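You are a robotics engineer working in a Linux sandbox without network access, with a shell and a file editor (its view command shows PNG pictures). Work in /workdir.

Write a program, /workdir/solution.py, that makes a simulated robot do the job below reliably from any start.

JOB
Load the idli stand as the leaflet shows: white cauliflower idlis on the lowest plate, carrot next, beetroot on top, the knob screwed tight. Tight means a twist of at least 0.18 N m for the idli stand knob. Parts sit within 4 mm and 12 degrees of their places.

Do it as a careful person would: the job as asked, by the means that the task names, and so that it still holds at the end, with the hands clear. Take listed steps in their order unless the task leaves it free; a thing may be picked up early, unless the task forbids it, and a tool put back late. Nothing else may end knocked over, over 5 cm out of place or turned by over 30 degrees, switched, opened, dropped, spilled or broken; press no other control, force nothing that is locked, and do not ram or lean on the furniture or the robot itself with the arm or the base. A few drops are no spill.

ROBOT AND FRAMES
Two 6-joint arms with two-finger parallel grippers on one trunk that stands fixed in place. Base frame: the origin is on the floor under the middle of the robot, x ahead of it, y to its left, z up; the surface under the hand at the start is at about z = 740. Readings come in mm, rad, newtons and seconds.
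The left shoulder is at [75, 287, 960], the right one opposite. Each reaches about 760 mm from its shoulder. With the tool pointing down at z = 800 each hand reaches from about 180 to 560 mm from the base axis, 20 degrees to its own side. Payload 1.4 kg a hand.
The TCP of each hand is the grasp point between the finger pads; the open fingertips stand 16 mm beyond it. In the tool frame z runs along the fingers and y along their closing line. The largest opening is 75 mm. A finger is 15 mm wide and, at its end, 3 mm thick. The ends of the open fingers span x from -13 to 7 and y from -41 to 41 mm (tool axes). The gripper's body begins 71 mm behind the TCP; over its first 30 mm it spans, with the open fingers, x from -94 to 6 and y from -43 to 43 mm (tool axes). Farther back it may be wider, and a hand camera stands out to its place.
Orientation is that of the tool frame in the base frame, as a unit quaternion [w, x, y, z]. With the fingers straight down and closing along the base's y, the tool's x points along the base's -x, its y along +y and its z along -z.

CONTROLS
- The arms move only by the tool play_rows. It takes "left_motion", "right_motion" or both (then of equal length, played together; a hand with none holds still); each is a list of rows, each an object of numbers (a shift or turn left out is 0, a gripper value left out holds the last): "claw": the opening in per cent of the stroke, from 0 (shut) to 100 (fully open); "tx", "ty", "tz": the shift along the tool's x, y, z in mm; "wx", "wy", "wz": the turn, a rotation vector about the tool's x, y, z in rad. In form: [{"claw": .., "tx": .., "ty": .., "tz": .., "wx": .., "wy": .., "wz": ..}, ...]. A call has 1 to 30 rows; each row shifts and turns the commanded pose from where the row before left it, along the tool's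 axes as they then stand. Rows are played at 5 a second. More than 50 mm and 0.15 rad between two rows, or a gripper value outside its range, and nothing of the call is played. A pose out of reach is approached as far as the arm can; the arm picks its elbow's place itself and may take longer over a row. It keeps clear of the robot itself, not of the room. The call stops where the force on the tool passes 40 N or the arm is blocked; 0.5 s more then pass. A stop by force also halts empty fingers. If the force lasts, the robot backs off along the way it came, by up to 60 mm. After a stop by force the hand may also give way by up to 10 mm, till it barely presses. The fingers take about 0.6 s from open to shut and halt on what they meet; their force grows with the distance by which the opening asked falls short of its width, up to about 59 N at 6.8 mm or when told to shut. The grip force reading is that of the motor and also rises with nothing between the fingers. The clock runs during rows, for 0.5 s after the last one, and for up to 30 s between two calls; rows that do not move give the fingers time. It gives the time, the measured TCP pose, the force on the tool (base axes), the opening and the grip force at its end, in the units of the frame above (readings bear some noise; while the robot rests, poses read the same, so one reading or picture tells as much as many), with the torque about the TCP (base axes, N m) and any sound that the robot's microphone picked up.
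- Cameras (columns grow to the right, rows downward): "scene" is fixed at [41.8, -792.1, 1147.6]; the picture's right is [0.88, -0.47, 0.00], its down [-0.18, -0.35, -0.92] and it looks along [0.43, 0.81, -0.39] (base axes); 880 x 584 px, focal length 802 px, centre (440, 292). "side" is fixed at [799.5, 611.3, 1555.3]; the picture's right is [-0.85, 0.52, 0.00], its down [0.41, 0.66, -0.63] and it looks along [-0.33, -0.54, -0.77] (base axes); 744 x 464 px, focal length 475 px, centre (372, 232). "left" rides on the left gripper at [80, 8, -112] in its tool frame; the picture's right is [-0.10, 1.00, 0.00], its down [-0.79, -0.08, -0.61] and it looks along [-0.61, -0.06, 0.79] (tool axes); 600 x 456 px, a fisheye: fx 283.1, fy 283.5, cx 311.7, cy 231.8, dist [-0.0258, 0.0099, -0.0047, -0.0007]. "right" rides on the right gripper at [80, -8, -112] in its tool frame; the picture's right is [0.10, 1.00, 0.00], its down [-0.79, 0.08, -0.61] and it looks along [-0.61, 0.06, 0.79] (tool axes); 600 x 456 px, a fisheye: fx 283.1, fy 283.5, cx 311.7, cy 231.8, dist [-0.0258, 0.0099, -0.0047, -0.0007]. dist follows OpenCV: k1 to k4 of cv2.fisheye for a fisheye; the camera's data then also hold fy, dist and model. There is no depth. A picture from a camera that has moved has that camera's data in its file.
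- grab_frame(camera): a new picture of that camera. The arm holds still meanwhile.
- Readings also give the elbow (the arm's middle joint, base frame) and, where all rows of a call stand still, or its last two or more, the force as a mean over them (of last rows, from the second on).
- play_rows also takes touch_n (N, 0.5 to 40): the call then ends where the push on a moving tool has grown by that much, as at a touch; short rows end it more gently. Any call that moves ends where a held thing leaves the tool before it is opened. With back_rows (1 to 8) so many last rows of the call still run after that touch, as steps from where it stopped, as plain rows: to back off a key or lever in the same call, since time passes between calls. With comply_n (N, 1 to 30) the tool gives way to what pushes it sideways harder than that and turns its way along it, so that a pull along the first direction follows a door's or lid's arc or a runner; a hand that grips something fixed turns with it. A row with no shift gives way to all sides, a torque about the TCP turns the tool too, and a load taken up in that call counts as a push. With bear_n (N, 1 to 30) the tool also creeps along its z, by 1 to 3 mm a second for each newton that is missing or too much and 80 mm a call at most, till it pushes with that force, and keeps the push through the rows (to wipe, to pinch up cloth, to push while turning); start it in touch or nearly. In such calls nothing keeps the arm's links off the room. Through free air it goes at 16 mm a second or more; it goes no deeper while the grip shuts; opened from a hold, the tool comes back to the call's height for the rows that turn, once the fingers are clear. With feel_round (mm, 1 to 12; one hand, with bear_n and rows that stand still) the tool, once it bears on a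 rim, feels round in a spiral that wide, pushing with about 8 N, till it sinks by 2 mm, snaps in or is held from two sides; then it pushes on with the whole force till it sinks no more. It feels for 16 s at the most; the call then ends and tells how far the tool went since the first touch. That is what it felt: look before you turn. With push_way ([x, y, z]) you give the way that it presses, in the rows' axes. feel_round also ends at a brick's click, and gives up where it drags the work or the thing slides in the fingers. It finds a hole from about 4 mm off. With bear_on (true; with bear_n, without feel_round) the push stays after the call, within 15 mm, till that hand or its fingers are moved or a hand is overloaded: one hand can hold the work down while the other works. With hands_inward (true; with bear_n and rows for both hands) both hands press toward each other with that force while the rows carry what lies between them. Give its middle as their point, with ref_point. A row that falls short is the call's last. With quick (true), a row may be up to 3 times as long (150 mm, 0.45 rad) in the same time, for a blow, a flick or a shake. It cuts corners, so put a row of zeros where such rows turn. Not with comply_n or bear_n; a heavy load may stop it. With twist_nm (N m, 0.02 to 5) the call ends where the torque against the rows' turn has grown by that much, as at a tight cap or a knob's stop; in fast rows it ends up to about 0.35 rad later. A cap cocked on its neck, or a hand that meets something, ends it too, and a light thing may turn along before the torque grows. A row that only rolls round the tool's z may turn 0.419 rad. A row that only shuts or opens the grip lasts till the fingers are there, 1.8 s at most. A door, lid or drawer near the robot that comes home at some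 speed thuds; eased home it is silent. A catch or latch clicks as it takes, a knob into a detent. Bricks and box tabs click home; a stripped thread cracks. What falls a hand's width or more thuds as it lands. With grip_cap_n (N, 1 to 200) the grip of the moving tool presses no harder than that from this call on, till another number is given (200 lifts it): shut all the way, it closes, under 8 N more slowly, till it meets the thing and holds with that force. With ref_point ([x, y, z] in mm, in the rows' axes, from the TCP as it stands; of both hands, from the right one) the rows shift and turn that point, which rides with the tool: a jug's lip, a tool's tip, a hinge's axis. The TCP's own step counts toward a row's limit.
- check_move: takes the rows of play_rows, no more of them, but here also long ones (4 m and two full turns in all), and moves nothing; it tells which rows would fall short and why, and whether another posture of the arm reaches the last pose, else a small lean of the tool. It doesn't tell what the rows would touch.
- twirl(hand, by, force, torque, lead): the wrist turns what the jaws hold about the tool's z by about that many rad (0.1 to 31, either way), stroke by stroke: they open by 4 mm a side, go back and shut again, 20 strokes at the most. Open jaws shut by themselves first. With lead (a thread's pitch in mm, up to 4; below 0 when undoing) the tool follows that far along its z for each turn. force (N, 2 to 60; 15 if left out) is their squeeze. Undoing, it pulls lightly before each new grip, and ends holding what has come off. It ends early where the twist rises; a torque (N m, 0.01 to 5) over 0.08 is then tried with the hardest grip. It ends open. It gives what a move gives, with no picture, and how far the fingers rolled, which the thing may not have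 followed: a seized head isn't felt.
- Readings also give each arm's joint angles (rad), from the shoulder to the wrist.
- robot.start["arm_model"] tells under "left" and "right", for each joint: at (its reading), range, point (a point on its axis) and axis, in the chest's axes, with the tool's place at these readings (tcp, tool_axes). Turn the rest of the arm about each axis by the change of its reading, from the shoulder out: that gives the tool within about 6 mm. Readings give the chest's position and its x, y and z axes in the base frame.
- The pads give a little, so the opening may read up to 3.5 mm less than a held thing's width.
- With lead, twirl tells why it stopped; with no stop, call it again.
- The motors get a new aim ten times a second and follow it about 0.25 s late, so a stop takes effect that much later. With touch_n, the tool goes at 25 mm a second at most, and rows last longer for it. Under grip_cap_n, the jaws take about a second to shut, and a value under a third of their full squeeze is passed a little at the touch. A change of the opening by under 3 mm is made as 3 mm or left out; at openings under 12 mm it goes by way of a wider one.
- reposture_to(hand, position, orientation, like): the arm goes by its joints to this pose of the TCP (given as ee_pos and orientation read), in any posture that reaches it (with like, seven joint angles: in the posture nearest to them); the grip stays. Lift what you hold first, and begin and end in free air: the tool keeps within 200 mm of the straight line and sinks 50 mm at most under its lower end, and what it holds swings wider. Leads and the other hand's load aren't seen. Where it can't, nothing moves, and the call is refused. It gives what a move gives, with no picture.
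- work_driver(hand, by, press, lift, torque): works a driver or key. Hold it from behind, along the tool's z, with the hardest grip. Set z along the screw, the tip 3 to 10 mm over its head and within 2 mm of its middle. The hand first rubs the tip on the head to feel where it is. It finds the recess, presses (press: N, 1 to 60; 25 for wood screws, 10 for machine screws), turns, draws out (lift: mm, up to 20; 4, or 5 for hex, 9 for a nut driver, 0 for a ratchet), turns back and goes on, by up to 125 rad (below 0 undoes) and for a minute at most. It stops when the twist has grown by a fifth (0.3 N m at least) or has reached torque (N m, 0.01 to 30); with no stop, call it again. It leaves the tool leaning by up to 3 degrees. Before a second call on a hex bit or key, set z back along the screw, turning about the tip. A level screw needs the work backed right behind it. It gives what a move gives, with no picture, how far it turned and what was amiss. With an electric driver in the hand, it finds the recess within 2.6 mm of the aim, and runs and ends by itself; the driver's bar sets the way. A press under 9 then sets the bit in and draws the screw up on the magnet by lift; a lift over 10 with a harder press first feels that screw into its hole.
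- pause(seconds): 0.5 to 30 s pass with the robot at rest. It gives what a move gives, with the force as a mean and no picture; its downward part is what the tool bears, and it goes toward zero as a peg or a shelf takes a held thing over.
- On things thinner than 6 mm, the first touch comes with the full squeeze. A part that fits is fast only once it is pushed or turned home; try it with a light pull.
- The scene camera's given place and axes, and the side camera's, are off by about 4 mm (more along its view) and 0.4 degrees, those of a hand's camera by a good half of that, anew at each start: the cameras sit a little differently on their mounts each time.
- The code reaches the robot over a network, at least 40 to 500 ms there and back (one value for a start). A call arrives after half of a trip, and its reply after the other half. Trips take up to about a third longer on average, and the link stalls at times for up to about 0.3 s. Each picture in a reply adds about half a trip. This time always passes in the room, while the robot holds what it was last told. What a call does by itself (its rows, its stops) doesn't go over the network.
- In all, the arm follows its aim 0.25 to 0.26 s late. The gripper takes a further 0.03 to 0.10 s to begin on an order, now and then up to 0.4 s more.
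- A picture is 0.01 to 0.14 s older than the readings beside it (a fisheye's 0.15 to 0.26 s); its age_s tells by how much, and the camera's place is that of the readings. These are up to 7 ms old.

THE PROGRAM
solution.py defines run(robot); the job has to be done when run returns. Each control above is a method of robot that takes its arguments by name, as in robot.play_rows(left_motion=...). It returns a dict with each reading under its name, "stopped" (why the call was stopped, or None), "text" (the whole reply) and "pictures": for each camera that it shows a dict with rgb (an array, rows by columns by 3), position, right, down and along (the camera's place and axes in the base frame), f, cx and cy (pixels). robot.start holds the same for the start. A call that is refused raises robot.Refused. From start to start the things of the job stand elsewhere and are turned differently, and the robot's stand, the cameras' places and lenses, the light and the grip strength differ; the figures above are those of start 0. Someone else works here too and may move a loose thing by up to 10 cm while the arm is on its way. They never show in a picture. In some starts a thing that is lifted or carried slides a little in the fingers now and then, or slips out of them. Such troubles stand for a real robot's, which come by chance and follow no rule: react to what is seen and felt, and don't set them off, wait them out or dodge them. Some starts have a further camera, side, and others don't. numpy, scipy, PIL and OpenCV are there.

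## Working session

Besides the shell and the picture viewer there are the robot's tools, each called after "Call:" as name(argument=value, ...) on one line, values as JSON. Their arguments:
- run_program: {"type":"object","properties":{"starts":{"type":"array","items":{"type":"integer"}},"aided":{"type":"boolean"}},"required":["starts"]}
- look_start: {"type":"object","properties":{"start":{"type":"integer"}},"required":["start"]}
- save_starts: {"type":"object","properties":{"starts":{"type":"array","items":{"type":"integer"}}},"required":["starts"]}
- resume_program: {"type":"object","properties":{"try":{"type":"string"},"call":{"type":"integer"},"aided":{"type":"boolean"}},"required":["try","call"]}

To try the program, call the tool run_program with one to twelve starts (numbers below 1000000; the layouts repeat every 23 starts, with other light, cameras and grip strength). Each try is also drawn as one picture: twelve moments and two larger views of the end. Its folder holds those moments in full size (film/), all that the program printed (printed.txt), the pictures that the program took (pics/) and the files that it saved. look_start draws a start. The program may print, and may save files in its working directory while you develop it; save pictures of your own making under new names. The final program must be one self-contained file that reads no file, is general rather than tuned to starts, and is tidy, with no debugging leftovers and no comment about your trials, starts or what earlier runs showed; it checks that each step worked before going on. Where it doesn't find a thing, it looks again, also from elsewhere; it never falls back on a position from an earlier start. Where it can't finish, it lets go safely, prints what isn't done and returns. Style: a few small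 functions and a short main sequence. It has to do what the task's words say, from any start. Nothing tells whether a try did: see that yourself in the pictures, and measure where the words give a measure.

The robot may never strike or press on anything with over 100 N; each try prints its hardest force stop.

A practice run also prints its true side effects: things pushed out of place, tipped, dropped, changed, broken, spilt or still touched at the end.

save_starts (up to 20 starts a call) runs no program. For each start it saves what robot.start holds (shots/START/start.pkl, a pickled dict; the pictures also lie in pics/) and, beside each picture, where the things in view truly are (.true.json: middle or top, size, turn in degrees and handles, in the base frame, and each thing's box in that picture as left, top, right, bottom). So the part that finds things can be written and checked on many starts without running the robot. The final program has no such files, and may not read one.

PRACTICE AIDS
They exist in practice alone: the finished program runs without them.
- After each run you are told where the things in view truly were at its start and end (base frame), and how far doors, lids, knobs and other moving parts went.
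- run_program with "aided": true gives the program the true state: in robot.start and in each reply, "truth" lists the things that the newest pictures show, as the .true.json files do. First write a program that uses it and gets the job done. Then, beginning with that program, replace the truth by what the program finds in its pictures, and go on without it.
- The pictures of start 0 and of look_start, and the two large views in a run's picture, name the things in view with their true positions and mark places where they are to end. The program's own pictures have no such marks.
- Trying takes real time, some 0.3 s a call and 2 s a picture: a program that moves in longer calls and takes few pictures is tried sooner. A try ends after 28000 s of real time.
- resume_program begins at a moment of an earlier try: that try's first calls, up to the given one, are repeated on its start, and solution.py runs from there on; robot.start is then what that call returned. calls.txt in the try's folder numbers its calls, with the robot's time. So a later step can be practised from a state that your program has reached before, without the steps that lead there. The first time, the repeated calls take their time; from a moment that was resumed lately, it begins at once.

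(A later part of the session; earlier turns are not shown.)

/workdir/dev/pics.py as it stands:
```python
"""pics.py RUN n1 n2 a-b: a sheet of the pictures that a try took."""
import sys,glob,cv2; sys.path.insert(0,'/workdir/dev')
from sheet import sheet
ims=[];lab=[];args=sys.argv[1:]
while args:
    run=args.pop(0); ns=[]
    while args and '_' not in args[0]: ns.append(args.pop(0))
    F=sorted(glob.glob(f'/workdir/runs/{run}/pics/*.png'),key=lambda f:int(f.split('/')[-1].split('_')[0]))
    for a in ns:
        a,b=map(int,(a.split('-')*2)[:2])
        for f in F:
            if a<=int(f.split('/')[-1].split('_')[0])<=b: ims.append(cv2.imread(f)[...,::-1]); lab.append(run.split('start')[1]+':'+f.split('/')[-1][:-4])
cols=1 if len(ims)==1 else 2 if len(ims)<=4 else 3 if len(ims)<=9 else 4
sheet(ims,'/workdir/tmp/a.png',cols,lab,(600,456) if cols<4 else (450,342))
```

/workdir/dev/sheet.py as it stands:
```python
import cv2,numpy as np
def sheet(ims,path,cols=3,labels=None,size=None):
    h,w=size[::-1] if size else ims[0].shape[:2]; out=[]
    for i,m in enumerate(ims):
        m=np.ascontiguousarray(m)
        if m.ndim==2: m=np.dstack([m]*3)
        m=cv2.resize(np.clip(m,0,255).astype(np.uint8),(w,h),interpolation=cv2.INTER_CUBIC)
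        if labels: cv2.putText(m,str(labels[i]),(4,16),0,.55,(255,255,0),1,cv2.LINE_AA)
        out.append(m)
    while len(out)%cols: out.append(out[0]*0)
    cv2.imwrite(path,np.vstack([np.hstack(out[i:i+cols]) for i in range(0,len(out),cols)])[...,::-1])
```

```bash
cd /workdir && python3 dev/pics.py 019_start71 716-722 019_start74 719-724 019_start73 802-806 && cat src/e_arm.py src/f_plan.py src/f_seek.py
```

```text
# ---------------------------------------------------------------- moving an arm

FRICTION = np.array([0.003, 0.012, 0.008, 0.008, 0.008, 0.0065])  # how far each joint trails its aim
PLAY = np.array([0.0027, 0, 0, 0, 0.001, 0.0012])  # of the gears that no weight holds to one side
STIFFNESS = 1000 * np.array([80, 80, 80, 10, 10, 10])  # N mm per rad
PAD = np.array([0.0, 0.0, 9.0])  # where the fingers hold things, in the tool's axes


class Arm:
    """One arm. Poses are those of its pads in the map; q is what the motors read, aim what they are told."""

    def __init__(self, robot, name, world):
        self.robot, self.name, self.world = robot, name, world
        self.side = 1 if name == 'left' else -1
        self.slot = np.arange(ERRORS) + (ERRORS if name == 'right' else 0)
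        self.q = self.aim = self.q_looked = np.delete(robot.start[name + '_joint angles'], 2)
        self.play, self.friction, self.weight, self.held = np.zeros(6), FRICTION, 0.0, None
        self.note(robot.start)
        p, R, _ = forward(self.side, self.q)
        camera = robot.start['pictures'][name]
        axes = Rotation.from_matrix(np.transpose([camera[k] for k in ('right', 'down', 'along')])).as_matrix()
        self.mount = R.T @ (camera['position'] - p) - PAD, R.T @ axes

    def pass_through(self, q):
        self.q, self.play = q, np.clip(self.play + q - self.q, -PLAY, PLAY)

    def note(self, reply):
        """Take over the readings of a reply."""
        self.pass_through(np.delete(reply[self.name + '_joint angles'], 2))
        self.gap, self.twist = reply[self.name + '_finger_gap'], reply[self.name + '_wrist_torque'][2]
        self.reply = reply  #dev

    def overreach(self, q):
        """By how much a nearly stretched arm falls short, as far as the shift of its mount points outward."""
        outward = self.world.x[self.slot[SHIFT]][:2] @ [np.cos(q[0]), -self.side * np.sin(q[0])]
        return 0.7 * max(outward - 6, 0) * min(max(1.2 - q[2], 0) / 0.25, 1)

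    def pose(self, q=None, errors=None):
        """Where the pads truly are, and the tool's axes, when the motors read q."""
        e = self.world.x[self.slot] if errors is None else errors
        q = self.q if q is None else q
        true = q + e[OFFSET] + e[LOCAL] - np.clip(self.play + q - self.q, -PLAY, PLAY)
        true[1:5] += e[BENDING] * weight_torques(self.side, q, self.weight)
        p, R, _ = forward(self.side, true)
        tilt, base = turn([*e[TILT], 0]), shoulder(self.side)
        return base + e[SHIFT] + self.overreach(q) * (e[STRAY] - AHEAD) + tilt @ (p + R @ PAD - base), tilt @ R

    def solve(self, p, R):
        """What the motors have to read for this pose."""
        e, base, overreach = self.world.x[self.slot], shoulder(self.side), 0
        tilt = turn([*e[TILT], 0])
        for _ in range(8):
            way = p - R @ PAD - base - e[SHIFT] - overreach * (e[STRAY] - AHEAD)
            q = inverse(self.side, base + way @ tilt, tilt.T @ R) - e[OFFSET] - e[LOCAL]
            q[1:5] -= e[BENDING] * weight_torques(self.side, q, self.weight)
            overreach, before = self.overreach(q), overreach
            if abs(overreach - before) < 0.1:
                break
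        return q + np.clip(self.play + 5 * (q - self.q + self.play), -PLAY, PLAY)

    def reach(self, c):
        """How far from the shoulder a place lies."""
        return apart(c, shoulder(self.side))

    def levers(self, q):
        """How the tool moves with each joint: a row a joint."""
        return np.array([forward(self.side, q + d)[0] - forward(self.side, q - d)[0] for d in np.eye(6) / 200]) * 100

    def sag(self, q):
        """How far the aim has to lead for the soft joints to bear the load."""
        return self.weight * self.levers(q)[:, 2] / STIFFNESS

    def camera_on_hand(self, e):
        return self.mount[0] + e[CAMERA_SHIFT], turn(e[CAMERA_TURN]) @ self.mount[1]

    def camera(self):
        """The camera's place and axes, and how both sway with each of the arm's errors."""
        def place(e):
            (p, R), (t, S) = self.pose(errors=e), self.camera_on_hand(e)
            return p + R @ t, R @ S
        errors = self.world.x[self.slot]
        t, R = place(errors)
        sway = [np.r_[u - t, turn_of(S @ R.T)] for u, S in map(place, errors + np.diag(ERROR_SPREAD / 100))]
        return t, R, np.array(sway).T * 100 / ERROR_SPREAD

    def look(self):
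        """Take a picture and correct the map by it."""
        world, picture = self.world, self.robot.grab_frame(camera=self.name)['pictures'][self.name]
        world.fade(self.slot[PASSING], 0.9 * np.exp(-np.linalg.norm(self.q - self.q_looked)), ERROR_SPREAD[PASSING])
        self.q_looked, world.looks = self.q, world.looks + 1
        t, R = self.camera_on_hand(world.x[self.slot])
        view = View(picture, (t + PAD, R), self.gap, self.held.hull() + PAD if self.held else None)
        doubt = np.sqrt(np.diag(world.P)[self.slot[OFFSET]]).max()
        for blur in (10, 4, 1) if doubt > 0.015 else (1,):
            world.take_in(self, view, blur)
        world.note_table(view)
        if self.held:
            self.held.measure(view, *self.pose())
        dev.looked(self, view)  #dev
        return view

    def jump(self, q):
        """Go to these readings by the joints, which also makes the aim known again."""
        p, R, _ = forward(self.side, q)
        orientation = np.roll(Rotation.from_matrix(R).as_quat(), 1).tolist()
        try:
            self.note(self.robot.reposture_to(hand=self.name, position=p.tolist(), orientation=orientation))
            self.aim = q
        except self.robot.Refused:
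            self.aim = self.q

    def play_rows(self, aims, claw=None, **options):
        """Send the motors through these aims, a row for each."""
        for start in range(0, len(aims), 30):
            rows, (p, R, _) = [], forward(self.side, self.aim)
            for aim in aims[start:start + 30]:
                next_p, next_R, _ = forward(self.side, aim)
                step = np.r_[R.T @ (next_p - p), turn_of(R.T @ next_R)]
                rows.append(dict(zip(('tx', 'ty', 'tz', 'wx', 'wy', 'wz'), step.tolist())))
                p, R = next_p, next_R
            if claw is not None:
                rows[0]['claw'] = claw
            reply = self.robot.play_rows(**{self.name + '_motion': rows}, **options)
            if len(rows) > 6 and not reply['stopped']:
                for passed in aims[start:start + len(rows) - 3]:
                    self.pass_through(passed + np.clip(self.q - passed, -FRICTION, FRICTION))
            self.aim = aim
            self.note(reply)
            self.check(reply['stopped'])

    def check(self, stopped):
        """Raise Trouble if a move was stopped or the load is gone."""
        if stopped:
            self.jump(self.q)
        if self.held and self.gap < self.held.width - 4:
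            load, self.held, self.weight = self.held, None, 0.0
            raise Trouble(f'the {load.kind} slipped out of the fingers')
        if stopped:
            raise Trouble(stopped)

    def follow(self, path, step=40.0):
        """Go through these readings in rows no longer than step, leading each joint by its friction."""
        aims, q, aim = [], self.q, self.aim
        lead = np.clip(self.aim - self.q - self.sag(self.q), -2.5 * self.friction, 2.5 * self.friction)
        for goal in path:
            way, far = np.sign(goal - q), abs(goal - q)
            needed = way * np.where(far > 0.015, self.friction, np.maximum(self.friction, way * lead))
            lead = np.where(far > 0.001, needed, np.clip(lead, -0.7 * self.friction, 0.7 * self.friction))
            change = np.clip(goal + lead + self.sag(goal), LOW, HIGH) - aim
            poses = [forward(self.side, aim + k * change) for k in np.linspace(0, 1, 5)]
            size = max(max(np.linalg.norm(b[0] - a[0]) / step, np.linalg.norm(turn_of(a[1].T @ b[1])) / 0.135)
                       for a, b in zip(poses, poses[1:]))
            aims += [aim + k * change for k in np.linspace(0, 1, int(4 * size) + 2)[1:]]
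            q, aim = goal, aim + change
        self.play_rows(aims + aims[-1:])
        trailing = np.clip(way * (aim - self.q - self.sag(self.q)), 0.4 * FRICTION, 2 * FRICTION)
        self.friction = self.friction + 0.2 * (far > 0.04) * (trailing - self.friction)

    def line(self, p, R):
        """Move straight to p, slowing down toward it."""
        way = p - self.pose()[0]
        shares = np.linspace(1, 0, 5 + int(np.linalg.norm(way) / 25))[1:]
        path = [self.solve(p - share ** 2 * way, R) for share in shares]
        if min(map(leeway, path)) < -0.02:
            raise Trouble('a pose is out of reach')
        self.follow(path, 38)

    def settle(self, p, R, within=1.2, height=1.8):
        """Nudge the tool until it is at the pose; the last bit with the wrist, which moves most finely."""
        for _ in range(6):
            at, axes = self.pose()
            dev.log('   settle', at - p, turn_of(axes @ R.T) / DEG)  #dev
            if abs(at[2] - p[2]) > height or apart(at, p) > 3 + within or np.linalg.norm(turn_of(axes.T @ R)) > 0.02:
                self.follow([self.solve(p, R)])
            elif apart(at, p) > within:
                nudge = np.linalg.solve(self.levers(self.q)[3:5, :2].T, (p - at)[:2])
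                self.follow([self.q + np.r_[0, 0, 0, nudge, 0]])
            else:
                return

    def grip(self, opening, **options):
        """Open or shut the fingers to this width."""
        self.play_rows([self.aim], claw=float(np.clip(opening / 0.75, 0, 100)), **options)


# ---------------------------------------------------------------- keeping clear

PARKED = np.array([280, 420, 980.0])  # the left hand's place of rest
SHELF = 165.0, 900.0  # front and top of what the arms stand on


def hand_balls(gap):
    """Balls (x, y, z, radius) that cover the hand, in the tool's axes from the pads."""
    def row(a, b, n):
        return np.linspace(a, b, n)
    finger = np.concatenate([row([7, 0, 16, 0], [7, 0, -58, 0], 12), row([7, 3, 16, 0], [7, 7, -5, 0], 3),
                             row([7, 7, -5, 0], [7, 29, -50, 0], 5), row([-5, 0, 16, 0], [-45, 0, -35, 0], 8),
                             row([-5, 3, 16, 0], [-45, 20, -35, 0], 6), row([-55, 10, -50, 9], [-85, 12, -58, 9], 4)])
    finger[:, 1] += gap / 2
    rails = [[x, y, -68, 10] for x in np.linspace(-84, -3, 8) for y in np.linspace(-33, 33, 7)]
    motor = [*row([-44, 0, -100, 31], [-44, 0, -190, 33], 6), [-82, 0, -95, 16]]
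    camera = [*row([-10, 0, -122, 7], [70, 0, -122, 9], 10), [86, 0, -121, 21]]
    return np.concatenate([finger, finger * [1, -1, 1, 1], rails, motor, camera]) - [*PAD, 0]


def obstacles(arm, but=None):
    """Upright cylinders (x, y, radius, top, bottom) around the other arm and the things in the map."""
    world, other, found = arm.world, -arm.side, []
    for t in {*world.things, world.stand} - {but, None}:
        if t.kind == 'plate':
            found += [[*t.c[:2], 81, t.c[2] - 7], [*t.c[:2], 12, t.c[2] + 14]]
        else:
            found.append([*t.c[:2], SHAPES[t.kind][0], t.c[2] + TOPS[t.kind] - SHAPES[t.kind][1]])
        if t.kind == 'foot' or t is world.stand:
            found += [[*t.c[:2], 6.5, ROD_TOP], [*t.c[:2], 17 if world.seat > ROD_TOP else 12, world.seat]]
    found += [[*world.cup(i)[:2], 27, world.cup(i)[2] + 11] for i in world.filled]
    return np.array([[*shoulder(other)[:2], 80, 1300, 0], [PARKED[0], PARKED[1] * other, 110, 1300, PARKED[2] - 40],
                     *([*cylinder, 0] for cylinder in found)])


def clearance(arm, q, balls, cylinders):
    """How near the hand, its load and the forearm come to the table, the things and what lies beyond them."""
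    p, R = arm.pose(q)
    read, _, joints = forward(arm.side, q)
    outward = rot(2, -arm.side * q[0]) @ rot(1, q[1:4].sum()) @ [-1, 0, 0]  # where the wrist's motor stands out
    links = np.r_[joints[3] + np.outer([0, 40, 72], outward), np.linspace(joints[2], joints[1], 5)] + p - R @ PAD - read
    c, radius = np.r_[p + balls[:, :3] @ R.T, links], np.r_[balls[:, 3], np.full(len(links), 44)]
    beside = np.hypot(c[:, :1] - cylinders[:, 0], c[:, 1:2] - cylinders[:, 1]) - cylinders[:, 2]
    above = np.maximum(c[:, 2:] - cylinders[:, 3], cylinders[:, 4] - c[:, 2:])
    things = np.where((beside > 0) & (above > 0), np.hypot(beside, above), np.maximum(beside, above)).min(1)
    shelf = np.maximum(c[:, 0] - SHELF[0], c[:, 2] - SHELF[1])
    beyond = (arm.world.extent - c @ OUTWARD.T).min(1) + 0.4 * (c[:, 2] - TABLE)
    table = c[:, 2] - TABLE + 12 * (radius == 0)  # the fingers and the load may come right down to it
    return (np.min([things, shelf, beyond, table], 0) - radius).min()


def awkwardness(arm, points, R, balls, cylinders):
    """A cost of having the pads at these points: infinite where the arm cannot or would touch something."""
    qs = [arm.solve(point, R) for point in points]
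    slack = min(map(leeway, qs))
    if slack < 0.06:
        return np.inf
    clear = min(clearance(arm, q, balls, cylinders) for q in qs)
    return np.inf if clear < 2 else 0.3 / min(slack, 0.4) + 20 / min(clear, 25) + 0.3 * max(map(arm.overreach, qs))


def within_reach(arm, p, R):
    """Readings for the pose, or for the nearest one toward the arm's comfortable range."""
    outward = (p - shoulder(arm.side)) * [1, 1, 0]
    outward *= 1 - 330 / np.linalg.norm(outward)
    qs = [arm.solve(p - share * outward, R) for share in np.linspace(0, 1, 11)]
    return limited(next((q for q in qs if leeway(q) > -0.15 and q[2] > LOW[2]), qs[-1]))


def climb(arm, p, R, height, step=45.0):
    """Readings from p straight up to the height, as well as the arm can."""
    heights = np.linspace(p[2], height, int((height - p[2]) / step) + 2)[1:] if height > p[2] + 8 else []
    return [within_reach(arm, np.r_[p[:2], z], R) for z in heights]


def travel(arm, p, R):
    """Go to a pose by the lowest way that keeps clear of everything."""
    goal, cylinders, balls = arm.solve(p, R), obstacles(arm), hand_balls(arm.gap)
    if leeway(goal) < 0:
        raise Trouble('a place is out of reach')
    if arm.held:
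        balls = np.r_[balls, np.pad(arm.held.hull(), ((0, 0), (0, 1)))]
    ends = [(arm.pose(q)[0], clearance(arm, q, balls, cylinders) - 3) for q in (arm.q, goal)]

    def is_clear(q, margin):
        needed = min(clear + 0.1 * np.linalg.norm(arm.pose(q)[0] - end) for end, clear in ends)
        return clearance(arm, q, balls, cylinders) > min(needed, margin)
    for margin, height in product((25, 8, 3), (0, 850, 900, 965, 1000, 1050)):
        way = [arm.q, *climb(arm, *arm.pose(), height), *climb(arm, p, R, height)[::-1], goal]
        steps = np.concatenate([np.linspace(a, b, int(abs(b - a).max() / 0.04) + 2)[1:] for a, b in zip(way, way[1:])])
        if all(is_clear(q, margin) for q in steps):
            dev.log('  travel', arm.name, p, 'margin', margin, 'height', height, 'ends', [e[1] for e in ends])  #dev
            return arm.follow(way[1:], 35 if arm.held else 45)
    raise Trouble('there is no clear way for the hand')


def park(arms, but=None):
    """Take the arms out of the way."""
    for arm in arms:
        place = PARKED * [1, arm.side, 1]
        if arm is not but and np.linalg.norm(arm.pose()[0] - place) > 30:
            travel(arm, place, tool(np.pi, -0.15))
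            arm.jump(arm.q)


# ---------------------------------------------------------------- finding the parts

# Places of the left hand from which the table is looked over: x, y, z, heading and lean in degrees.
OUTLOOKS = [(350, 40, 970, 170, -12), (350, 120, 965, -115, 12), (400, 250, 950, -100, 20), (380, 300, 970, 180, -10),
            (470, 110, 965, 165, -25), (490, 330, 930, 180, -20), (330, 340, 890, 100, 20), (300, 380, 890, -100, 20)]
FAR_OUTLOOKS = [(530, 400, 900, 180, -25), (480, 450, 900, 120, 0), (550, 250, 940, 180, -30), (520, 300, 900, -120, 0),
                (540, 100, 960, 130, -20), (400, 480, 900, 180, 0), (260, 160, 960, 100, 0)]


def look_from(arm, outlook):
    """Take a picture from one of the outlooks, mirrored for the right hand, if the hand gets there."""
    x, y, z, heading, lean = outlook
    q = within_reach(arm, np.array([x, y * arm.side, z], float), tool(heading * arm.side * DEG, lean * DEG))
    if clearance(arm, q, hand_balls(arm.gap), obstacles(arm)) > 15:
        with suppress(Trouble):
            travel(arm, *arm.pose(q))
        arm.look()


def nearest_outlooks(arm):
    return sorted(OUTLOOKS + FAR_OUTLOOKS, key=partial(apart, arm.pose()[0] * [1, arm.side, 1]))


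def shows(arm, thing):
    """Whether a thing shows where the map has it, from here or from elsewhere."""
    arm.look()
    for outlook in nearest_outlooks(arm)[:3]:
        if not thing.in_view and thing in arm.world.things:
            look_from(arm, outlook)
    return thing.in_view


def survey(arms):
    """Look the table over with both hands, which also shows the errors of their readings."""
    for arm in arms:
        arm.jump(arm.solve(PARKED * [1, arm.side, 1], tool(np.pi, -0.15)))
    for arm in arms:
        park(arms, arm)
        for outlook in OUTLOOKS:
            look_from(arm, outlook)


def search(arms):
    """Look from place after place, beginning where a hand is, until no part is missing."""
    world = arms[0].world
    for arm in sorted(arms, key=lambda a: -apart(a.pose()[0], PARKED * [1, a.side, 1])):
        for outlook in nearest_outlooks(arm):
            if not world.missing():
                return
            dev.log(' missing', dict(world.missing()))  #dev
            park(arms, arm)
            look_from(arm, outlook)
            if any(t.sightings == 1 and t.in_view and t.part in world.missing() for t in world.things):
                look_from(arm, np.add(outlook, (-15, 15, 10, 0, 0)))
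```

View /workdir/tmp/a.png

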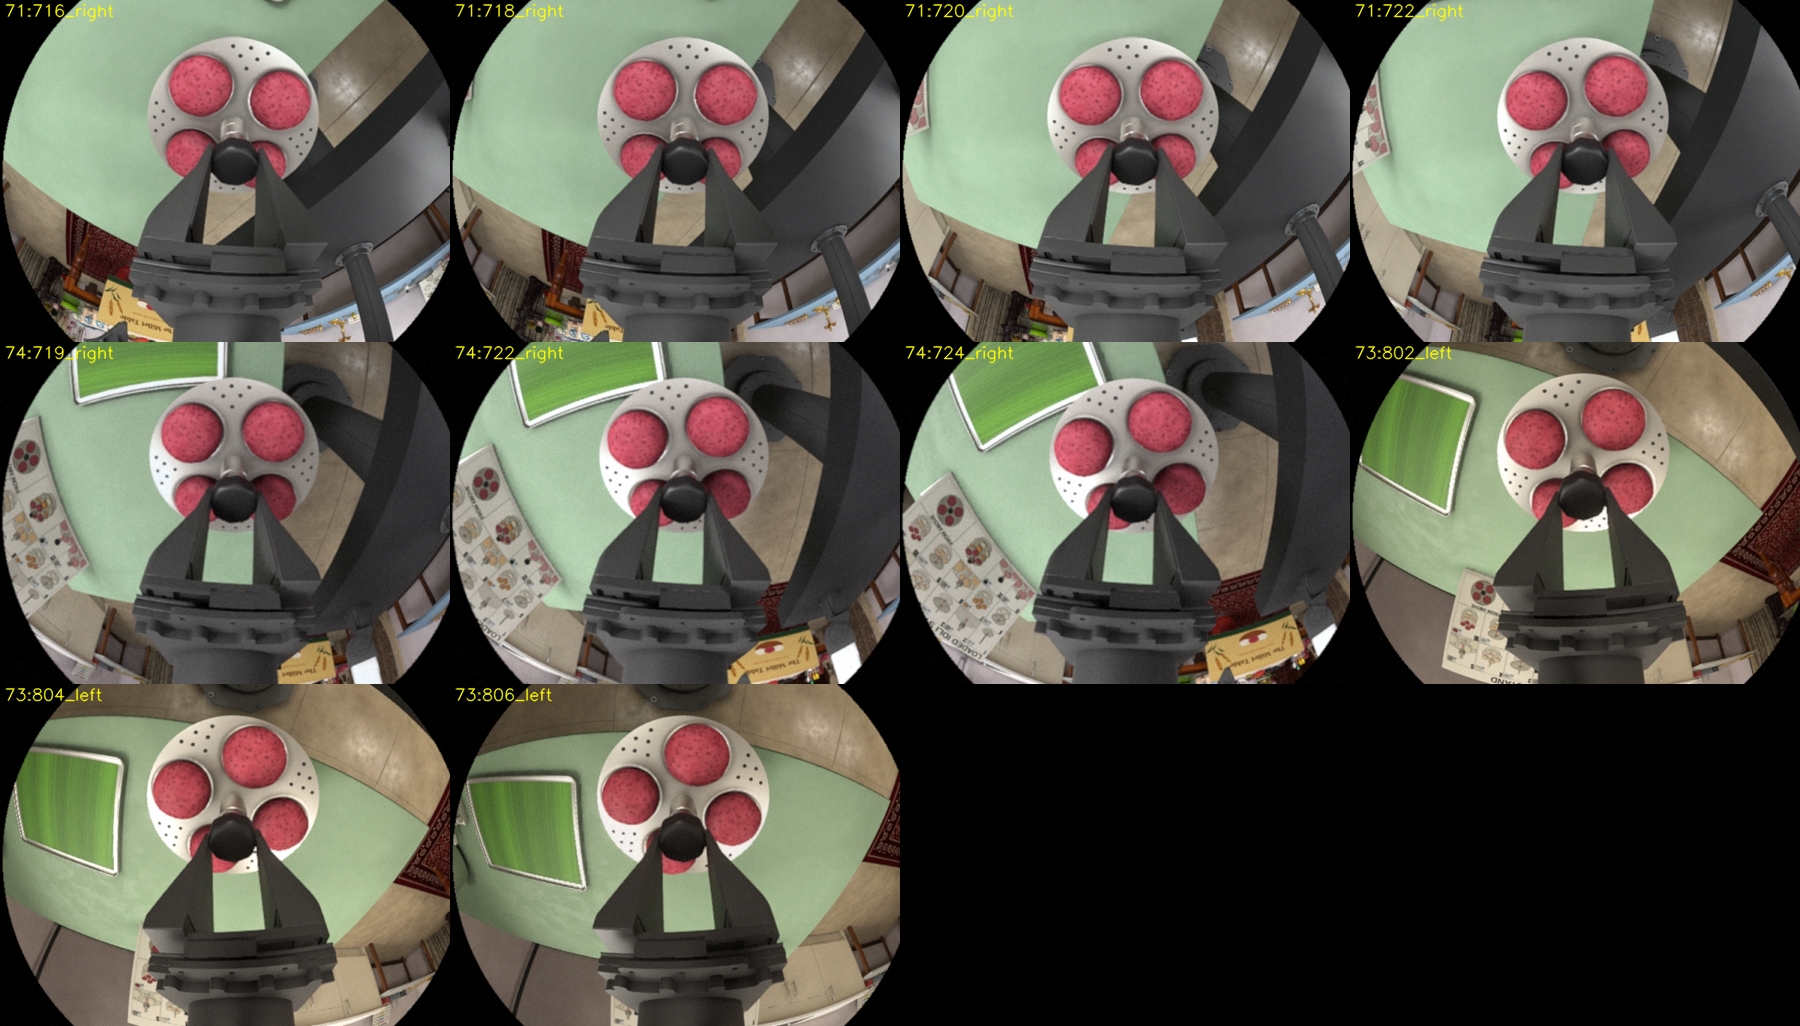

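```bash
cd /workdir && cat src/g_hold.py
```

```text
# ---------------------------------------------------------------- taking and setting down

# How each kind is handled: height of the pads, height of the approach above that, opening to come with,
# least and greatest width when held, squeeze (N), weight (N).
Handling = namedtuple('Handling', 'height hover opening least most squeeze weight')
HANDLING = {'spacer': Handling(751.5, 55, 40, 19, 23.5, 200, 0.3), 'plate': Handling(764.5, 55, 42, 19, 23.5, 200, 1.5),
            'idli': Handling(759.5, 55, 64, 45, 55, 4, 0.3), 'knob': Handling(764, 55, 50, 29, 36, 200, 0.3),
            'foot': Handling(865, 70, 40, 6, 8.6, 200, 4.4)}
HANDLING.update({'fallen spacer': HANDLING['spacer'], 'fallen knob': HANDLING['knob']._replace(height=757.5),
                 'upturned knob': HANDLING['spacer']._replace(height=769, least=16)})
HEADINGS = np.arange(36) * 10 * DEG
RIGHTING = 69 * DEG  # the swing of the hand that stands a fallen part up
# end: the heading at the goal; swing: how the lean changes on the way there; way: which goal
Grip = namedtuple('Grip', 'arm heading lean end swing way cost')


class Load:
    """What a hand holds: its middle c, from the pads, and its axes, both in the tool's axes."""

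    def __init__(self, grip, thing):
        p, R = grip.arm.pose()
        R, yaw = R @ rot(1, grip.swing), thing.yaw_after(grip.heading, grip.heading)
        self.name, self.kind = (FALLEN[thing.kind],) * 2 if grip.swing else (thing.name, thing.kind)
        self.width, self.origin = grip.arm.gap, thing.c
        self.c, self.axes = (thing.c - p) @ R * [1, 0, 1], R.T @ rot(2, yaw)

    def hull(self):
        """Points around the load."""
        radius, height, _ = SHAPES[self.kind]
        rims = [(radius + 3) * ring(16) + UP * (z - height) for z in (TABLE, min(TOPS[self.kind], height + 14))]
        return self.c + np.concatenate(rims) @ self.axes.T

    def pose_for(self, c, yaw):
        """The hand's pose that has the load level at c."""
        R = rot(2, yaw) @ self.axes.T
        return c - R @ self.c, R

    def measure(self, view, p, R):
        """See how a spacer or a plate now sits in the fingers of a hand at this pose."""
        c, axes = p + R @ self.c, R @ self.axes
        if self.kind == 'spacer':
            shift, score = view.locate([c + radius * ring(40) @ axes.T for radius in (11.1, 6.9)], 6)
            dev.log('   held', shift @ R, score)  #dev
            self.c = self.c + (score > 0.55) * shift @ R * [1, 0, 1]
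        elif self.kind == 'plate':
            ahead, across = np.cross(R[:, 1], UP), R[:, 1]
            guesses = grid([8, 10, 0.3, 0.3], (9, 7, 13, 15)) @ block_diag([ahead, UP], [across, UP])
            if plate := view.plate(c, axes, guesses, np.array([3, 3, 3, 0.05, 0.05, 0.05])):
                dev.log('   held', (plate.c - c) @ R, turn_of(plate.axes @ axes.T) @ R / DEG)  #dev
                self.c, self.axes = (plate.c - p) @ R, R.T @ plate.axes


def grip_points(thing, c):
    """Where the pads hold the thing when its middle is at c, and where they hover above that."""
    how = HANDLING[thing.kind]
    p = c + UP * (how.height - SHAPES[thing.kind][1])
    return p, p + how.hover * UP


def costs(arm, thing, points, lean, headings=HEADINGS):
    """The awkwardness of having the pads at these points with the thing, for each heading."""
    balls, cylinders = hand_balls(HANDLING[thing.kind].opening), obstacles(arm, thing)
    return np.array([awkwardness(arm, points, tool(heading, lean), balls, cylinders) for heading in headings])


def heading_costs(thing, start, end, yaw, swing):
    """A cost of taking a thing at one heading and bringing it to another, where it is to have the yaw, if given."""
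    cost = 0.1 * abs(wrap(start - end))
    cost += sum(10 * (QUARTER / 2 - abs(wrap(start - failed, QUARTER))) for failed in thing.failed_headings)
    if yaw is not None:
        period = np.pi if thing.kind in FALLEN else QUARTER
        cost[abs(wrap(thing.yaw_after(start, end) - yaw, period)) > 5.01 * DEG] = np.inf
    if thing.kind in FALLEN and thing.yaw is not None:  # take it across its axis; a knob has to swing head up
        period = 2 * np.pi if swing and thing.kind == 'fallen knob' else np.pi
        cost[abs(wrap(start - thing.yaw - np.pi * (swing < 0), period)) > 5.01 * DEG] = np.inf
    return cost


def choose_grip(arms, thing, ways, leans, yaw=None, swing=0):
    """The easiest grip to bring a thing's middle through the points of one of the ways, or None."""
    start, end = np.meshgrid(HEADINGS, HEADINGS, indexing='ij')
    penalty = heading_costs(thing, start, end, yaw, swing)
    best, least = None, np.inf
    for (rank, lean), arm in product(enumerate(np.array(leans) * DEG), arms):
        taking = penalty + 0.3 * rank + costs(arm, thing, grip_points(thing, thing.c), lean)[:, None]
        for way, goals in enumerate(ways):
            if taking.min() + 1.5 < least:
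                total = taking + costs(arm, thing, [grip_points(thing, c)[0] for c in goals], lean + swing)
                if total.min() < least:
                    least = total.min()
                    best = Grip(arm, start.flat[total.argmin()], lean, end.flat[total.argmin()], swing, way, least)
    dev.log(' grip', thing.name, thing.c, best and (best.arm.name, np.array(best[1:5]) / DEG, best.way), least)  #dev
    return best


def hover(arms, thing, grip):
    """Look at a thing from just above where it is to be taken, and follow it if it lies a little elsewhere."""
    arm = grip.arm
    park(arms, arm)
    arm.grip(HANDLING[thing.kind].opening)
    for _ in range(3):
        was = thing.c
        travel(arm, grip_points(thing, was)[1], tool(grip.heading, grip.lean))
        arm.look()
        there = thing in arm.world.things if thing.kind in FALLEN else thing.in_view  # these show only from above
        if not there or (thing.kind == 'plate' and thing.yaw is None):
            thing.doubt(grip.heading)
            raise Trouble(f'the {thing.kind} does not show where it was')
        if apart(thing.c, was) < 8:
            return
        if np.isinf(costs(arm, thing, grip_points(thing, thing.c), grip.lean, [grip.heading])[0]):
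            break
    raise Trouble(f'the {thing.kind} is not where it was')


def take(thing, grip):
    """Go down on a thing, grip it and lift it."""
    arm, how, R = grip.arm, HANDLING[thing.kind], tool(grip.heading, grip.lean)
    p, above = grip_points(thing, thing.c)
    arm.line(p, R)
    if arm.pose()[0][2] > p[2] + 9:
        thing.doubt(grip.heading)
        raise Trouble(f'something keeps the hand from the {thing.kind}')
    arm.settle(p, R, 1.5)
    arm.grip(0, grip_cap_n=how.squeeze)
    dev.log(' gripped', thing.name, arm.gap, arm.pose()[0] - p)  #dev
    if not how.least <= arm.gap <= how.most:
        thing.doubt(grip.heading)
        arm.world.loosen(thing, 3)
        raise Trouble(f'the fingers did not close squarely on the {thing.kind}')
    arm.held, arm.weight = Load(grip, thing), how.weight
    arm.world.forget(thing)
    arm.line(above, R)
    arm.look()


def let_go(arm):
    """Take the strain off the arm, open the fingers and draw back."""
    arm.held, arm.weight = None, 0.0
    arm.follow([arm.q])
    arm.grip(max(arm.gap + 11, 40))
    with suppress(Trouble):
        rise(arm)


def rise(arm):
    """Go straight up from the table or the stand, and off the rod if the hand is at it."""
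    world, (p, R) = arm.world, arm.pose()
    top = min(p[2] + 50, ROD_TOP + 25)
    if any(apart(t.c, p) < 25 for t in [world.stand, *world.loose('foot')] if t):
        top = max(ROD_TOP, world.seat) + (45 if arm.held else 25)
    arm.follow([arm.q, *climb(arm, p, R, top, 25)], 38)


def set_down(arm, place, yaw):
    """Put the load on the table; returns it as a thing in the map."""
    load, world = arm.held, arm.world
    c = np.r_[place[:2], SHAPES[load.kind][1]]
    travel(arm, *load.pose_for(c + 55 * UP, yaw))
    arm.look()
    if any(apart(t.c, c) < SHAPES[t.kind][0] + SHAPES[load.kind][0] for t in world.loose(*PARTS)):
        raise Trouble(f'something lies where the {load.kind} was to go')
    p, R = load.pose_for(c, yaw)
    arm.line(p + 12 * UP, R)
    arm.line(p + UP, R)
    dev.log(' set down', load.name, arm.pose()[0] - p, turn_of(arm.pose()[1] @ R.T) / DEG)  #dev
    p, R = arm.pose()
    thing = world.add(load.name, np.r_[(p + R @ load.c)[:2], c[2]], (4, 4, 0.5))
    thing.sightings = 1
    let_go(arm)
    if not shows(arm, thing):
        raise Trouble(f'the {load.kind} is not where it was put')
    return thing


# ---------------------------------------------------------------- room on the table

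def short(value, least):
    return np.maximum(least - value, 0)


def cheapest(cost):
    return CELLS[np.unravel_index(cost.argmin(), cost.shape)]


def upright_reach(arm):
    """How far from its shoulder the arm can turn the upright hand over the rod."""
    start, way = np.r_[shoulder(arm.side)[:2], ROD_TOP + 25], np.array([0.7, -0.7 * arm.side, 0])
    R = tool(np.pi - arm.side * np.pi / 4)
    return next((r for r in range(420, 300, -5) if leeway(arm.solve(start + r * way, R)) > 0.1), 300)


def knob_reach(arm):
    return sum(arm.reach(t.c) for t in arm.world.loose('knob'))


def knob_arm(arms):
    """The arm that can turn the knob on the stand; where both can, the one nearer to the knob."""
    return min(arms, key=lambda arm: (short(upright_reach(arm) + 5, arm.reach(arm.world.site)), knob_reach(arm)))


def choose_site(arms):
    """A place for the stand that both hands reach well, and the one that is to turn the knob upright."""
    world, reach = arms[0].world, [distances(shoulder(arm.side)) for arm in arms]
    cost = np.min([3 * short(upright_reach(arm), r) + 0.3 * knob_reach(arm) for arm, r in zip(arms, reach)], 0)
    cost += short(460, np.max(reach, 0)) + short(CELLS[..., 0], 310)
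    cost += np.where(world.room() < 66, np.inf, short(world.room(), 76))
    for t in world.loose('plate', *COLOURS):
        cost += 0.3 * short(distances(t.c), 185) + np.where(distances(t.c) < 71 + SHAPES[t.kind][0], np.inf, 0)
    for t in world.loose('spacer', 'knob'):
        cost += 8 * (distances(t.c) < 140)
    if not np.isfinite(cost.min()):
        raise Trouble('there is no room for the stand')
    return cheapest(cost)


def free_places(world, kind, near, users):
    """Places for a part, the best first: with room around, off the stand's site and well within a user's reach."""
    radius, height, _ = SHAPES[kind]
    reach = np.min([distances(shoulder(arm.side)) for arm in users], 0)
    others = [distances(t.c) - SHAPES[t.kind][0] for t in world.things if apart(t.c, near) > 5]
    room, away = np.min([world.room(), *others], 0) - radius, distances(world.site) - radius
    inside = (world.extent - CELLS @ OUTWARD.T).min(-1) - radius
    cost = 4 * short(room, 34) + 3 * short(away, 155) + 2 * short(440, reach) + short(reach, 250)
    cost += short(CELLS[..., 0], 280) + 3 * short(inside, 90) + 0.05 * distances(near)
    cost[(room < 12) | (away < 90) | (inside < 25)] = np.inf
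    places = []
    while len(places) < 8 and np.isfinite(cost.min()):
        places.append(np.r_[cheapest(cost)[:2], height])
        cost[distances(places[-1]) < 70] = np.inf
    return places


def takers(arms, part):
    """The arms that can bring such a part to the stand."""
    return [knob_arm(arms)] if part == 'knob' else arms


def shift(arms, thing):
    """Move a part to a free place within good reach of the hand that needs it; a far one first comes nearer.

    A plate is turned on the way. A fallen part is stood up, or else laid crosswise, from where that can be done."""
    nearest, leans = min(arms, key=lambda arm: arm.reach(thing.c)), (0, -15, -30, -40, -48, -55)
    users = [nearest] if nearest.reach(thing.c) > 560 else takers(arms, thing.part)
    plans = [(leans, None if thing.yaw is None else thing.yaw + QUARTER / 2), (leans,)]
    if thing.kind in FALLEN:
        plans = [((25, 18, 33), None, -RIGHTING), ((-37, -45, -30), None, RIGHTING), (leans, QUARTER)]
    for limit, plan, c in product((11, np.inf), plans, free_places(thing.world, thing.kind, thing.c, users)):
        grip = choose_grip(arms, thing, [[c, c + 55 * UP]], *plan)
        if grip and grip.cost < limit:
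            hover(arms, thing, grip)
            take(thing, grip)
            return set_down(grip.arm, c, thing.yaw_after(grip.heading, grip.end))
    raise Trouble(f'the {thing.kind} cannot be moved')


def put_away(arm):
    """Put the load back where it came from, or else on a free place."""
    world, load = arm.world, arm.held
    balls, cylinders = np.r_[hand_balls(arm.gap), np.pad(load.hull(), ((0, 0), (0, 1)))], obstacles(arm)
    rise(arm)
    for c in [load.origin, *free_places(world, load.kind, load.origin, [arm])]:
        poses = [load.pose_for(np.r_[c[:2], SHAPES[load.kind][1]], yaw) for yaw in HEADINGS]
        cost = [awkwardness(arm, [p, p + 55 * UP], R, balls, cylinders) for p, R in poses]
        if np.isfinite(min(cost)):
            return set_down(arm, c, HEADINGS[np.argmin(cost)])
    raise Trouble(f'there is no place to put the {load.kind}')


def clear_site(arms):
    """Move the small parts off the stand's site."""
    world = arms[0].world
    for thing in world.loose('spacer', 'knob'):
        if thing in world.things and apart(thing.c, world.site) < 135:
            shift(arms, thing)


def fetch(arms, name, ways, leans, yaw=None):
    """Take a part so that it can go one of the ways; returns the grip and the part's yaw there.

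    Of the idlis the farthest goes first, while most cups are free. A part that lies awkwardly is moved."""
    world = arms[0].world
    for _ in range(6):
        things = sorted(world.loose(name), key=lambda t: t.kind in FALLEN)
        if not things:
            raise Trouble(f'there is no {name} to be seen')
        if name in COLOURS:
            things.sort(key=lambda t: -min(arm.reach(t.c) for arm in arms))
        for thing in (t for t in things if t.kind not in FALLEN):
            if grip := choose_grip(takers(arms, name), thing, ways, leans, None if thing.yaw is None else yaw):
                hover(arms, thing, grip)
                end = thing.yaw_after(grip.heading, grip.end)
                askew = 0 if yaw is None else wrap(yaw - end, QUARTER)
                if abs(askew) > 8 * DEG:
                    break
                take(thing, grip)
                return grip, end + askew
        else:
            shift(arms, things[0])
    raise Trouble(f'no {name} can be brought to the stand')
```

```bash
cd /workdir && cat src/h_job.py
```

```text
# ---------------------------------------------------------------- the steps

def place_stand(arms, name):
    """Carry the stand to where both hands reach it. Gripping its square rod tells how that is turned."""
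    world = arms[0].world
    if world.site is None:
        world.site = choose_site(arms)
    dev.log('site', world.site, [(apart(world.site, shoulder(a.side)), upright_reach(a)) for a in arms])  #dev
    clear_site(arms)
    if not world.loose(name):
        raise Trouble('the stand is not to be seen')
    stand = world.loose(name)[0]
    c = np.r_[world.site[:2], stand.c[2]]
    grip = choose_grip(arms, stand, [[c, c + 70 * UP]], (-35, -45, -55, -25), bearing(c, shoulder(-1)))
    if not grip:
        raise Trouble('the stand is out of reach')
    hover(arms, stand, grip)
    take(stand, grip)
    world.stand = set_down(grip.arm, c, grip.end)
    world.stand.yaw = grip.end


def on_rod(world, kind, z):
    """The middle of a part on the rod's line whose underside is at z."""
    return np.r_[world.stand.c[:2], z + SHAPES[kind][1] - TABLE]


def lower(arm, z, yaw, aside=0):
    """Move the load along the rod until its underside is at z; tells how far above that it stays."""
    p, R = arm.held.pose_for(on_rod(arm.world, arm.held.kind, z) + aside, yaw)
    arm.line(p, R)
    dev.log(' lower', z, arm.pose()[0] - p, arm.gap)  #dev
    return arm.pose()[0][2] - p[2]


def approach(arm, c, yaw):
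    """Carry the load to c over the stand, and see that the stand is still there."""
    stand, was, pose = arm.world.stand, arm.world.stand.c, arm.held.pose_for(c, yaw)
    travel(arm, *pose)
    arm.look()
    if not stand.in_view and arm.held.kind != 'plate':  # a plate in the hand always hides it
        if not shows(arm, stand):
            raise Trouble('the stand does not show where it was')
        travel(arm, *pose)
        arm.look()
    if apart(stand.c, was) > 20:
        raise Trouble('the stand is not where it was')


def find_stud(arm, yaw, depth):
    """Set the load's hole on the stud, trying around if need be, until it goes deeper by depth than beside it."""
    world, load, rests = arm.world, arm.held, [13]
    approach(arm, on_rod(world, load.kind, ROD_TOP + 22), yaw)
    for aside in np.r_[np.zeros((2, 3)), 2.5 * ring(6), np.zeros((1, 3)), 5 * ring(8)]:
        lower(arm, ROD_TOP + 7, yaw, aside)
        arm.look()
        arm.settle(*load.pose_for(on_rod(world, load.kind, ROD_TOP + 7) + aside, yaw), 0.7, 2.5)
        rests.append(lower(arm, ROD_TOP - 13, yaw, aside))
        if rests[-1] < max(np.median(rests[:-1]), 13) - depth:
            return
        world.loosen(world.stand, 0.5)
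    raise Trouble(f'the {load.kind} does not go onto the rod')


def slide_down(arm, z, yaw):
    """Turn the load until it passes from the stud onto the square of the rod, and lower it to z."""
    for wiggle in np.array([0, 8, -8, 20, -20, 35, -35]) * DEG:
        if lower(arm, max(ROD_TOP - 32, z), yaw + wiggle) < 6:
            return lower(arm, z, yaw + wiggle)
        lower(arm, ROD_TOP - 10, yaw + wiggle)
    raise Trouble(f'the {arm.held.kind} does not pass onto the square of the rod')


def thread_on(arms, name, yaw=None):
    """Put a spacer or a plate over the rod and lower it onto the stack; returns the arm and where it let go."""
    world = arms[0].world
    lowest = max(world.seat, 790 - (HANDLING[name].height - TABLE))  # any lower, the rod meets the hand's camera
    way = [on_rod(world, name, z) for z in (ROD_TOP + 22, lowest)]
    grip, yaw = fetch(arms, name, [way], (20, 25, 15, 5, -10, -25), yaw)
    find_stud(grip.arm, yaw, 7)
    try:
        slide_down(grip.arm, lowest, yaw)
    except Trouble:
        if grip.arm.held:  # what slips here runs down the rod by itself
            raise
    place = grip.arm.pose()[0]
    let_go(grip.arm)
    world.loosen(world.stand, 1.5)
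    return grip.arm, place


def add_spacer(arms, name):
    """Thread a spacer on, and see that the rod stands where it was let go."""
    world, (arm, place) = arms[0].world, thread_on(arms, name)
    if not shows(arm, world.stand) or apart(world.stand.c, place) > 10:
        raise Trouble('the spacer is not on the rod')
    dev.log(' spacer off', world.stand.c - place)  #dev
    world.seat += STACKED[name]


def add_plate(arms, name):
    """Thread a plate on and see that it lies on the stack; from then on it stands for the stand."""
    world = arms[0].world
    clear_site(arms)
    arm, _ = thread_on(arms, name, world.stand.yaw)
    c = on_rod(world, name, world.seat)
    plate = world.add(name, c, (2, 2, 3))
    plate.yaw = world.stand.yaw
    if not shows(arm, plate):
        world.forget(plate)
        raise Trouble('the plate does not show on the stack')
    world.forget(world.stand)
    world.stand, world.filled, world.seat = plate, [], world.seat + STACKED[name]
    dev.log(' plate at', plate.c, plate.yaw / DEG % 90)  #dev
    if abs(plate.c[2] - c[2]) > 6:
        raise Stuck('a plate does not lie at its height')


def way_into(world, cup):
    """The points that an idli's middle passes on its way into a cup, from the last one back."""
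    c = world.cup(cup)
    return [c + 3 * UP, c + 35 * UP, np.r_[c[:2], ROD_TOP + 20]]


def put_in(arm, cup, yaw):
    """Set the idli in the hand into a cup of the top plate."""
    world = arm.world
    approach(arm, world.cup(cup) + 35 * UP, yaw)
    p, R = arm.held.pose_for(world.cup(cup), yaw)
    arm.line(p + 5 * UP, R)
    arm.settle(p + 3 * UP, R)
    world.filled.append(cup)
    let_go(arm)


def serve(arms, name):
    """Bring an idli to one of the empty cups."""
    world = arms[0].world
    empty = [cup for cup in range(4) if cup not in world.filled]
    grip, yaw = fetch(arms, name, [way_into(world, cup) for cup in empty], (0, -10, 10, -20, -30, -40))
    put_in(grip.arm, empty[grip.way], yaw)


def overlooks(arms):
    """Three easy poses (arm, place, axes), each from another side, that put a camera high over the top plate."""
    c, found, chosen = arms[0].world.stand.c, [], []
    for arm, lean in product(arms, (10, 0, 20, -10, -20)):
        balls, cylinders = hand_balls(arm.gap), obstacles(arm)
        for R in (tool(heading, lean * DEG) for heading in HEADINGS[::2]):
            p = c - R @ [35, 0, max(115, ROD_TOP + 44 - c[2])]
            cost = awkwardness(arm, [p], R, balls, cylinders) + 0.06 * abs(lean - 10) + 0.003 * apart(arm.pose()[0], c)
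            found.append((cost, arm, p, R))
    for cost, arm, p, R in sorted(found, key=lambda f: f[0]):
        if np.isfinite(cost) and all(R[:, 0] @ axes[:, 0] < 0.7 for _, _, axes in chosen):
            chosen.append((arm, p, R))
    return chosen[:3]


def look_into_cups(arms, name):
    """See which cups hold an idli, and tell for each how far that lies from the cup's middle."""
    world, offsets = arms[0].world, None
    for arm, p, R in overlooks(arms):
        park(arms, arm)
        travel(arm, p, R)
        view = arm.look()
        dev.log(' overlook', arm.name, p, np.arccos(-R[2, 2]) / DEG)  #dev
        if plate := view.level_plate(world.stand.c, 3):
            cups = [min(plate.c + CUPS @ plate.axes.T, key=partial(apart, world.cup(cup))) for cup in range(4)]
            offsets = {cup: shift for cup, c in enumerate(cups) if (shift := view.idli_in(c, name)) is not None}
            if len(offsets) >= len(world.filled):
                break
    if offsets is None:
        raise Trouble('the top plate does not show from above')
    world.filled = list(offsets)
    return offsets


def set_right(arms, name, cup, offset):
    """Lift an idli that lies off the middle of its cup, and put it in again."""
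    world = arms[0].world
    world.filled.remove(cup)
    idli = world.add(name, world.cup(cup) + offset + UP, (0.5, 0.5, 0.5))
    world.forget(idli)
    grip = choose_grip(arms, idli, [way_into(world, cup)], (0, -10, 10, -20, -30))
    if not grip:
        raise Trouble('an idli cannot be reached in its cup')
    park(arms, grip.arm)
    grip.arm.grip(HANDLING['idli'].opening)
    travel(grip.arm, grip_points(idli, idli.c)[1], tool(grip.heading, grip.lean))
    grip.arm.look()
    take(world.add(name, world.cup(cup) + offset + UP), grip)
    put_in(grip.arm, cup, grip.end)


def fill_plate(arms, name):
    """Serve idlis until a look from above shows one in the middle of each cup."""
    world = arms[0].world
    if name in world.missing():  # it may have dropped into a cup
        look_into_cups(arms, name)
    for limit in (3, 3.3, 3.6, 4, 4.5, 5):
        while len(world.filled) < 4:
            serve(arms, name)
        offsets = look_into_cups(arms, name)
        if len(offsets) == 4:
            worst = max(offsets, key=lambda cup: np.linalg.norm(offsets[cup]))
            if np.linalg.norm(offsets[worst]) < limit:
                return
            set_right(arms, name, worst, offsets[worst])
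    raise Trouble('the idlis do not sit in their cups')


def over_knob(arm):
    """Where the pads hold the knob on the stud, and the heading from which they can give it half a turn."""
    c = arm.world.stand.c
    return np.r_[c[:2], KNOB_HEIGHT], bearing(c, shoulder(arm.side)) + QUARTER


def wind(arm, start, end, press):
    """Turn the upright hand about the rod from one heading to another while it presses down (N)."""
    arm.weight, p = -press, over_knob(arm)[0]
    headings = np.linspace(start, end, int(abs(end - start) / 0.125) + 2)[1:]
    arm.follow([arm.solve(p, tool(heading)) for heading in headings], 15 if press > 5 else 40)


def grip_knob(arm, heading):
    """Open the fingers, turn the hand back from the heading and grip the knob anew."""
    how, (p, first) = HANDLING['knob'], over_knob(arm)
    wind(arm, heading, heading, 0)
    arm.grip(how.opening)
    wind(arm, heading, first, 0)
    arm.settle(p, tool(first))
    arm.grip(0, grip_cap_n=how.squeeze)
    if not how.least <= arm.gap <= how.most:
        raise Trouble('the fingers did not close on the knob')


def start_knob(arms, name):
    """Set the knob on the stud and turn it until a light pull no longer lifts it."""
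    world = arms[0].world
    arm = fetch(arms, name, [[on_rod(world, name, z) for z in (ROD_TOP + 22, world.seat)]], (0,))[0].arm
    first = over_knob(arm)[1]
    find_stud(arm, first, 4)
    for _ in range(4):
        wind(arm, first, first - np.pi, 3)
        arm.weight = 0.0
        if lower(arm, ROD_TOP + 6, first - np.pi) < -7:
            world.seat += STACKED[name]
            return let_go(arm)
        grip_knob(arm, first - np.pi)
    raise Trouble('the knob does not take on its thread')


def half_turn(arm, press, idle):
    """Give the knob half a turn, pressing harder once the stand turns along or the twist rises above the idle ones.

    Returns the press (N) to go on with, or None as soon as the knob is tight."""
    world, first = arm.world, over_knob(arm)[1]
    heading = first
    wind(arm, heading, heading, press)
    while heading > first - np.pi + 0.01:
        step, yaw = min((45 if press < 5 else 10) * DEG, heading - first + np.pi), world.stand.yaw
        wind(arm, heading, heading - step, press)
        world.loosen(world.stand, 0.5)
        arm.look()
        heading, twist, spun = heading - step, arm.twist - np.median(idle), yaw - world.stand.yaw
        dev.log(' wind', (heading - first) / DEG, 'press', press, 'twist', arm.twist, twist, 'spun', spun / DEG, arm.gap, arm.pose()[0] - over_knob(arm)[0])  #dev
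        if press > 5 and twist > (0.25 if press > 25 else 0.33):
            return None
        if abs(spun) > 4 * DEG or (press < 5 and twist > 0.2):
            press = 20 if press < 5 else 28
            wind(arm, heading, heading, press)
        elif press < 5:
            idle.append(arm.twist)
    return press


def tighten(arms, _):
    """Screw the knob down, half a turn to each grip."""
    world, arm = arms[0].world, knob_arm(arms)
    p, first = over_knob(arm)
    park(arms, arm)
    arm.grip(HANDLING['knob'].opening)
    travel(arm, p + 35 * UP, tool(first))
    arm.look()
    if not world.stand.in_view:
        raise Trouble('the stand does not show where it was')
    press, idle = 2, [0.06]
    for turns in range(24):
        grip_knob(arm, first - np.pi if turns else first)
        if (press := half_turn(arm, press, idle)) is None:
            return let_go(arm)
    raise Trouble('the knob does not come tight')


STEPS = {'foot': place_stand, 'spacer': add_spacer, 'plate': add_plate, **dict.fromkeys(COLOURS, fill_plate),
         'knob': start_knob, 'tightening': tighten}


def free_hands(arms):
    """Put back what a hand still holds, and draw an empty hand back from its work."""
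    for arm in arms:
        if arm.held:
            put_away(arm)
        elif arm.pose()[0][2] < ROD_TOP + 20:
            let_go(arm)
            arm.look()


def mind_stand(world):
    """A bare stand that has left its site has to go back there; a loaded one is used where it is."""
    if world.stand_lost:
        raise Trouble('the stand is not to be seen')
    if world.stand and world.stand.kind == 'plate':
        world.site = world.stand.c
    elif world.stand and apart(world.stand.c, world.site) > 20:
        world.stand, world.todo = None, ['foot', *world.todo]
        raise Trouble('the stand has been moved')


def work(arms):
    """Do the leaflet's steps. After trouble, put things in order, look again and begin the step anew."""
    world, troubles, in_order = arms[0].world, Counter(), True
    while world.todo:
        step = world.todo[0]
        try:
            if not in_order:
                free_hands(arms)
                search(arms)
            mind_stand(world)
            STEPS[step](arms, step)
            world.todo, in_order = world.todo[1:], True
            dev.done(world)  #dev
        except Trouble as trouble:
            print(f'{step}: {trouble}')
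            dev.log('TROUBLE', step, trouble); dev.truth()  #dev
            troubles[len(world.todo)] += 1
            if troubles[len(world.todo)] == 10:
                raise Stuck(f'the step "{step}" did not work') from trouble
            in_order = False
            if world.stand:
                world.stand.sightings = 0


def run(robot):
    robot = dev.Tape(robot)  #dev
    world = World()
    arms = [Arm(robot, name, world) for name in ('left', 'right')]
    try:
        survey(arms)
        dev.keep(arms); __import__('lay').lay(arms, globals())  #dev
        search(arms)
        work(arms)
    except (Stuck, Trouble, robot.Refused) as trouble:
        print(f'Stopped: {trouble}. Not done: {", ".join(world.todo)}')
        dev.log('GIVEN UP', trouble)  #dev
    for tidy in (free_hands, park):
        with suppress(Trouble, robot.Refused):
            tidy(arms)
```

```bash
cd /workdir && ls runs/019_start73/pics/*.png | sed 's/.*\///' | sort -n | awk -F_ '$1>590 && $1<660' | tr '\n' ' '; python3 dev/pics.py 019_start73 603-640
```

```text
592_left.png 595_left.png 597_left.png 607_left.png 615_left.png 617_left.png 619_left.png 621_left.png 628_left.png 630_left.png 632_left.png 634_left.png 643_left.png 645_left.png 647_left.png 649_left.png 657_left.png 659_left.png 
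```

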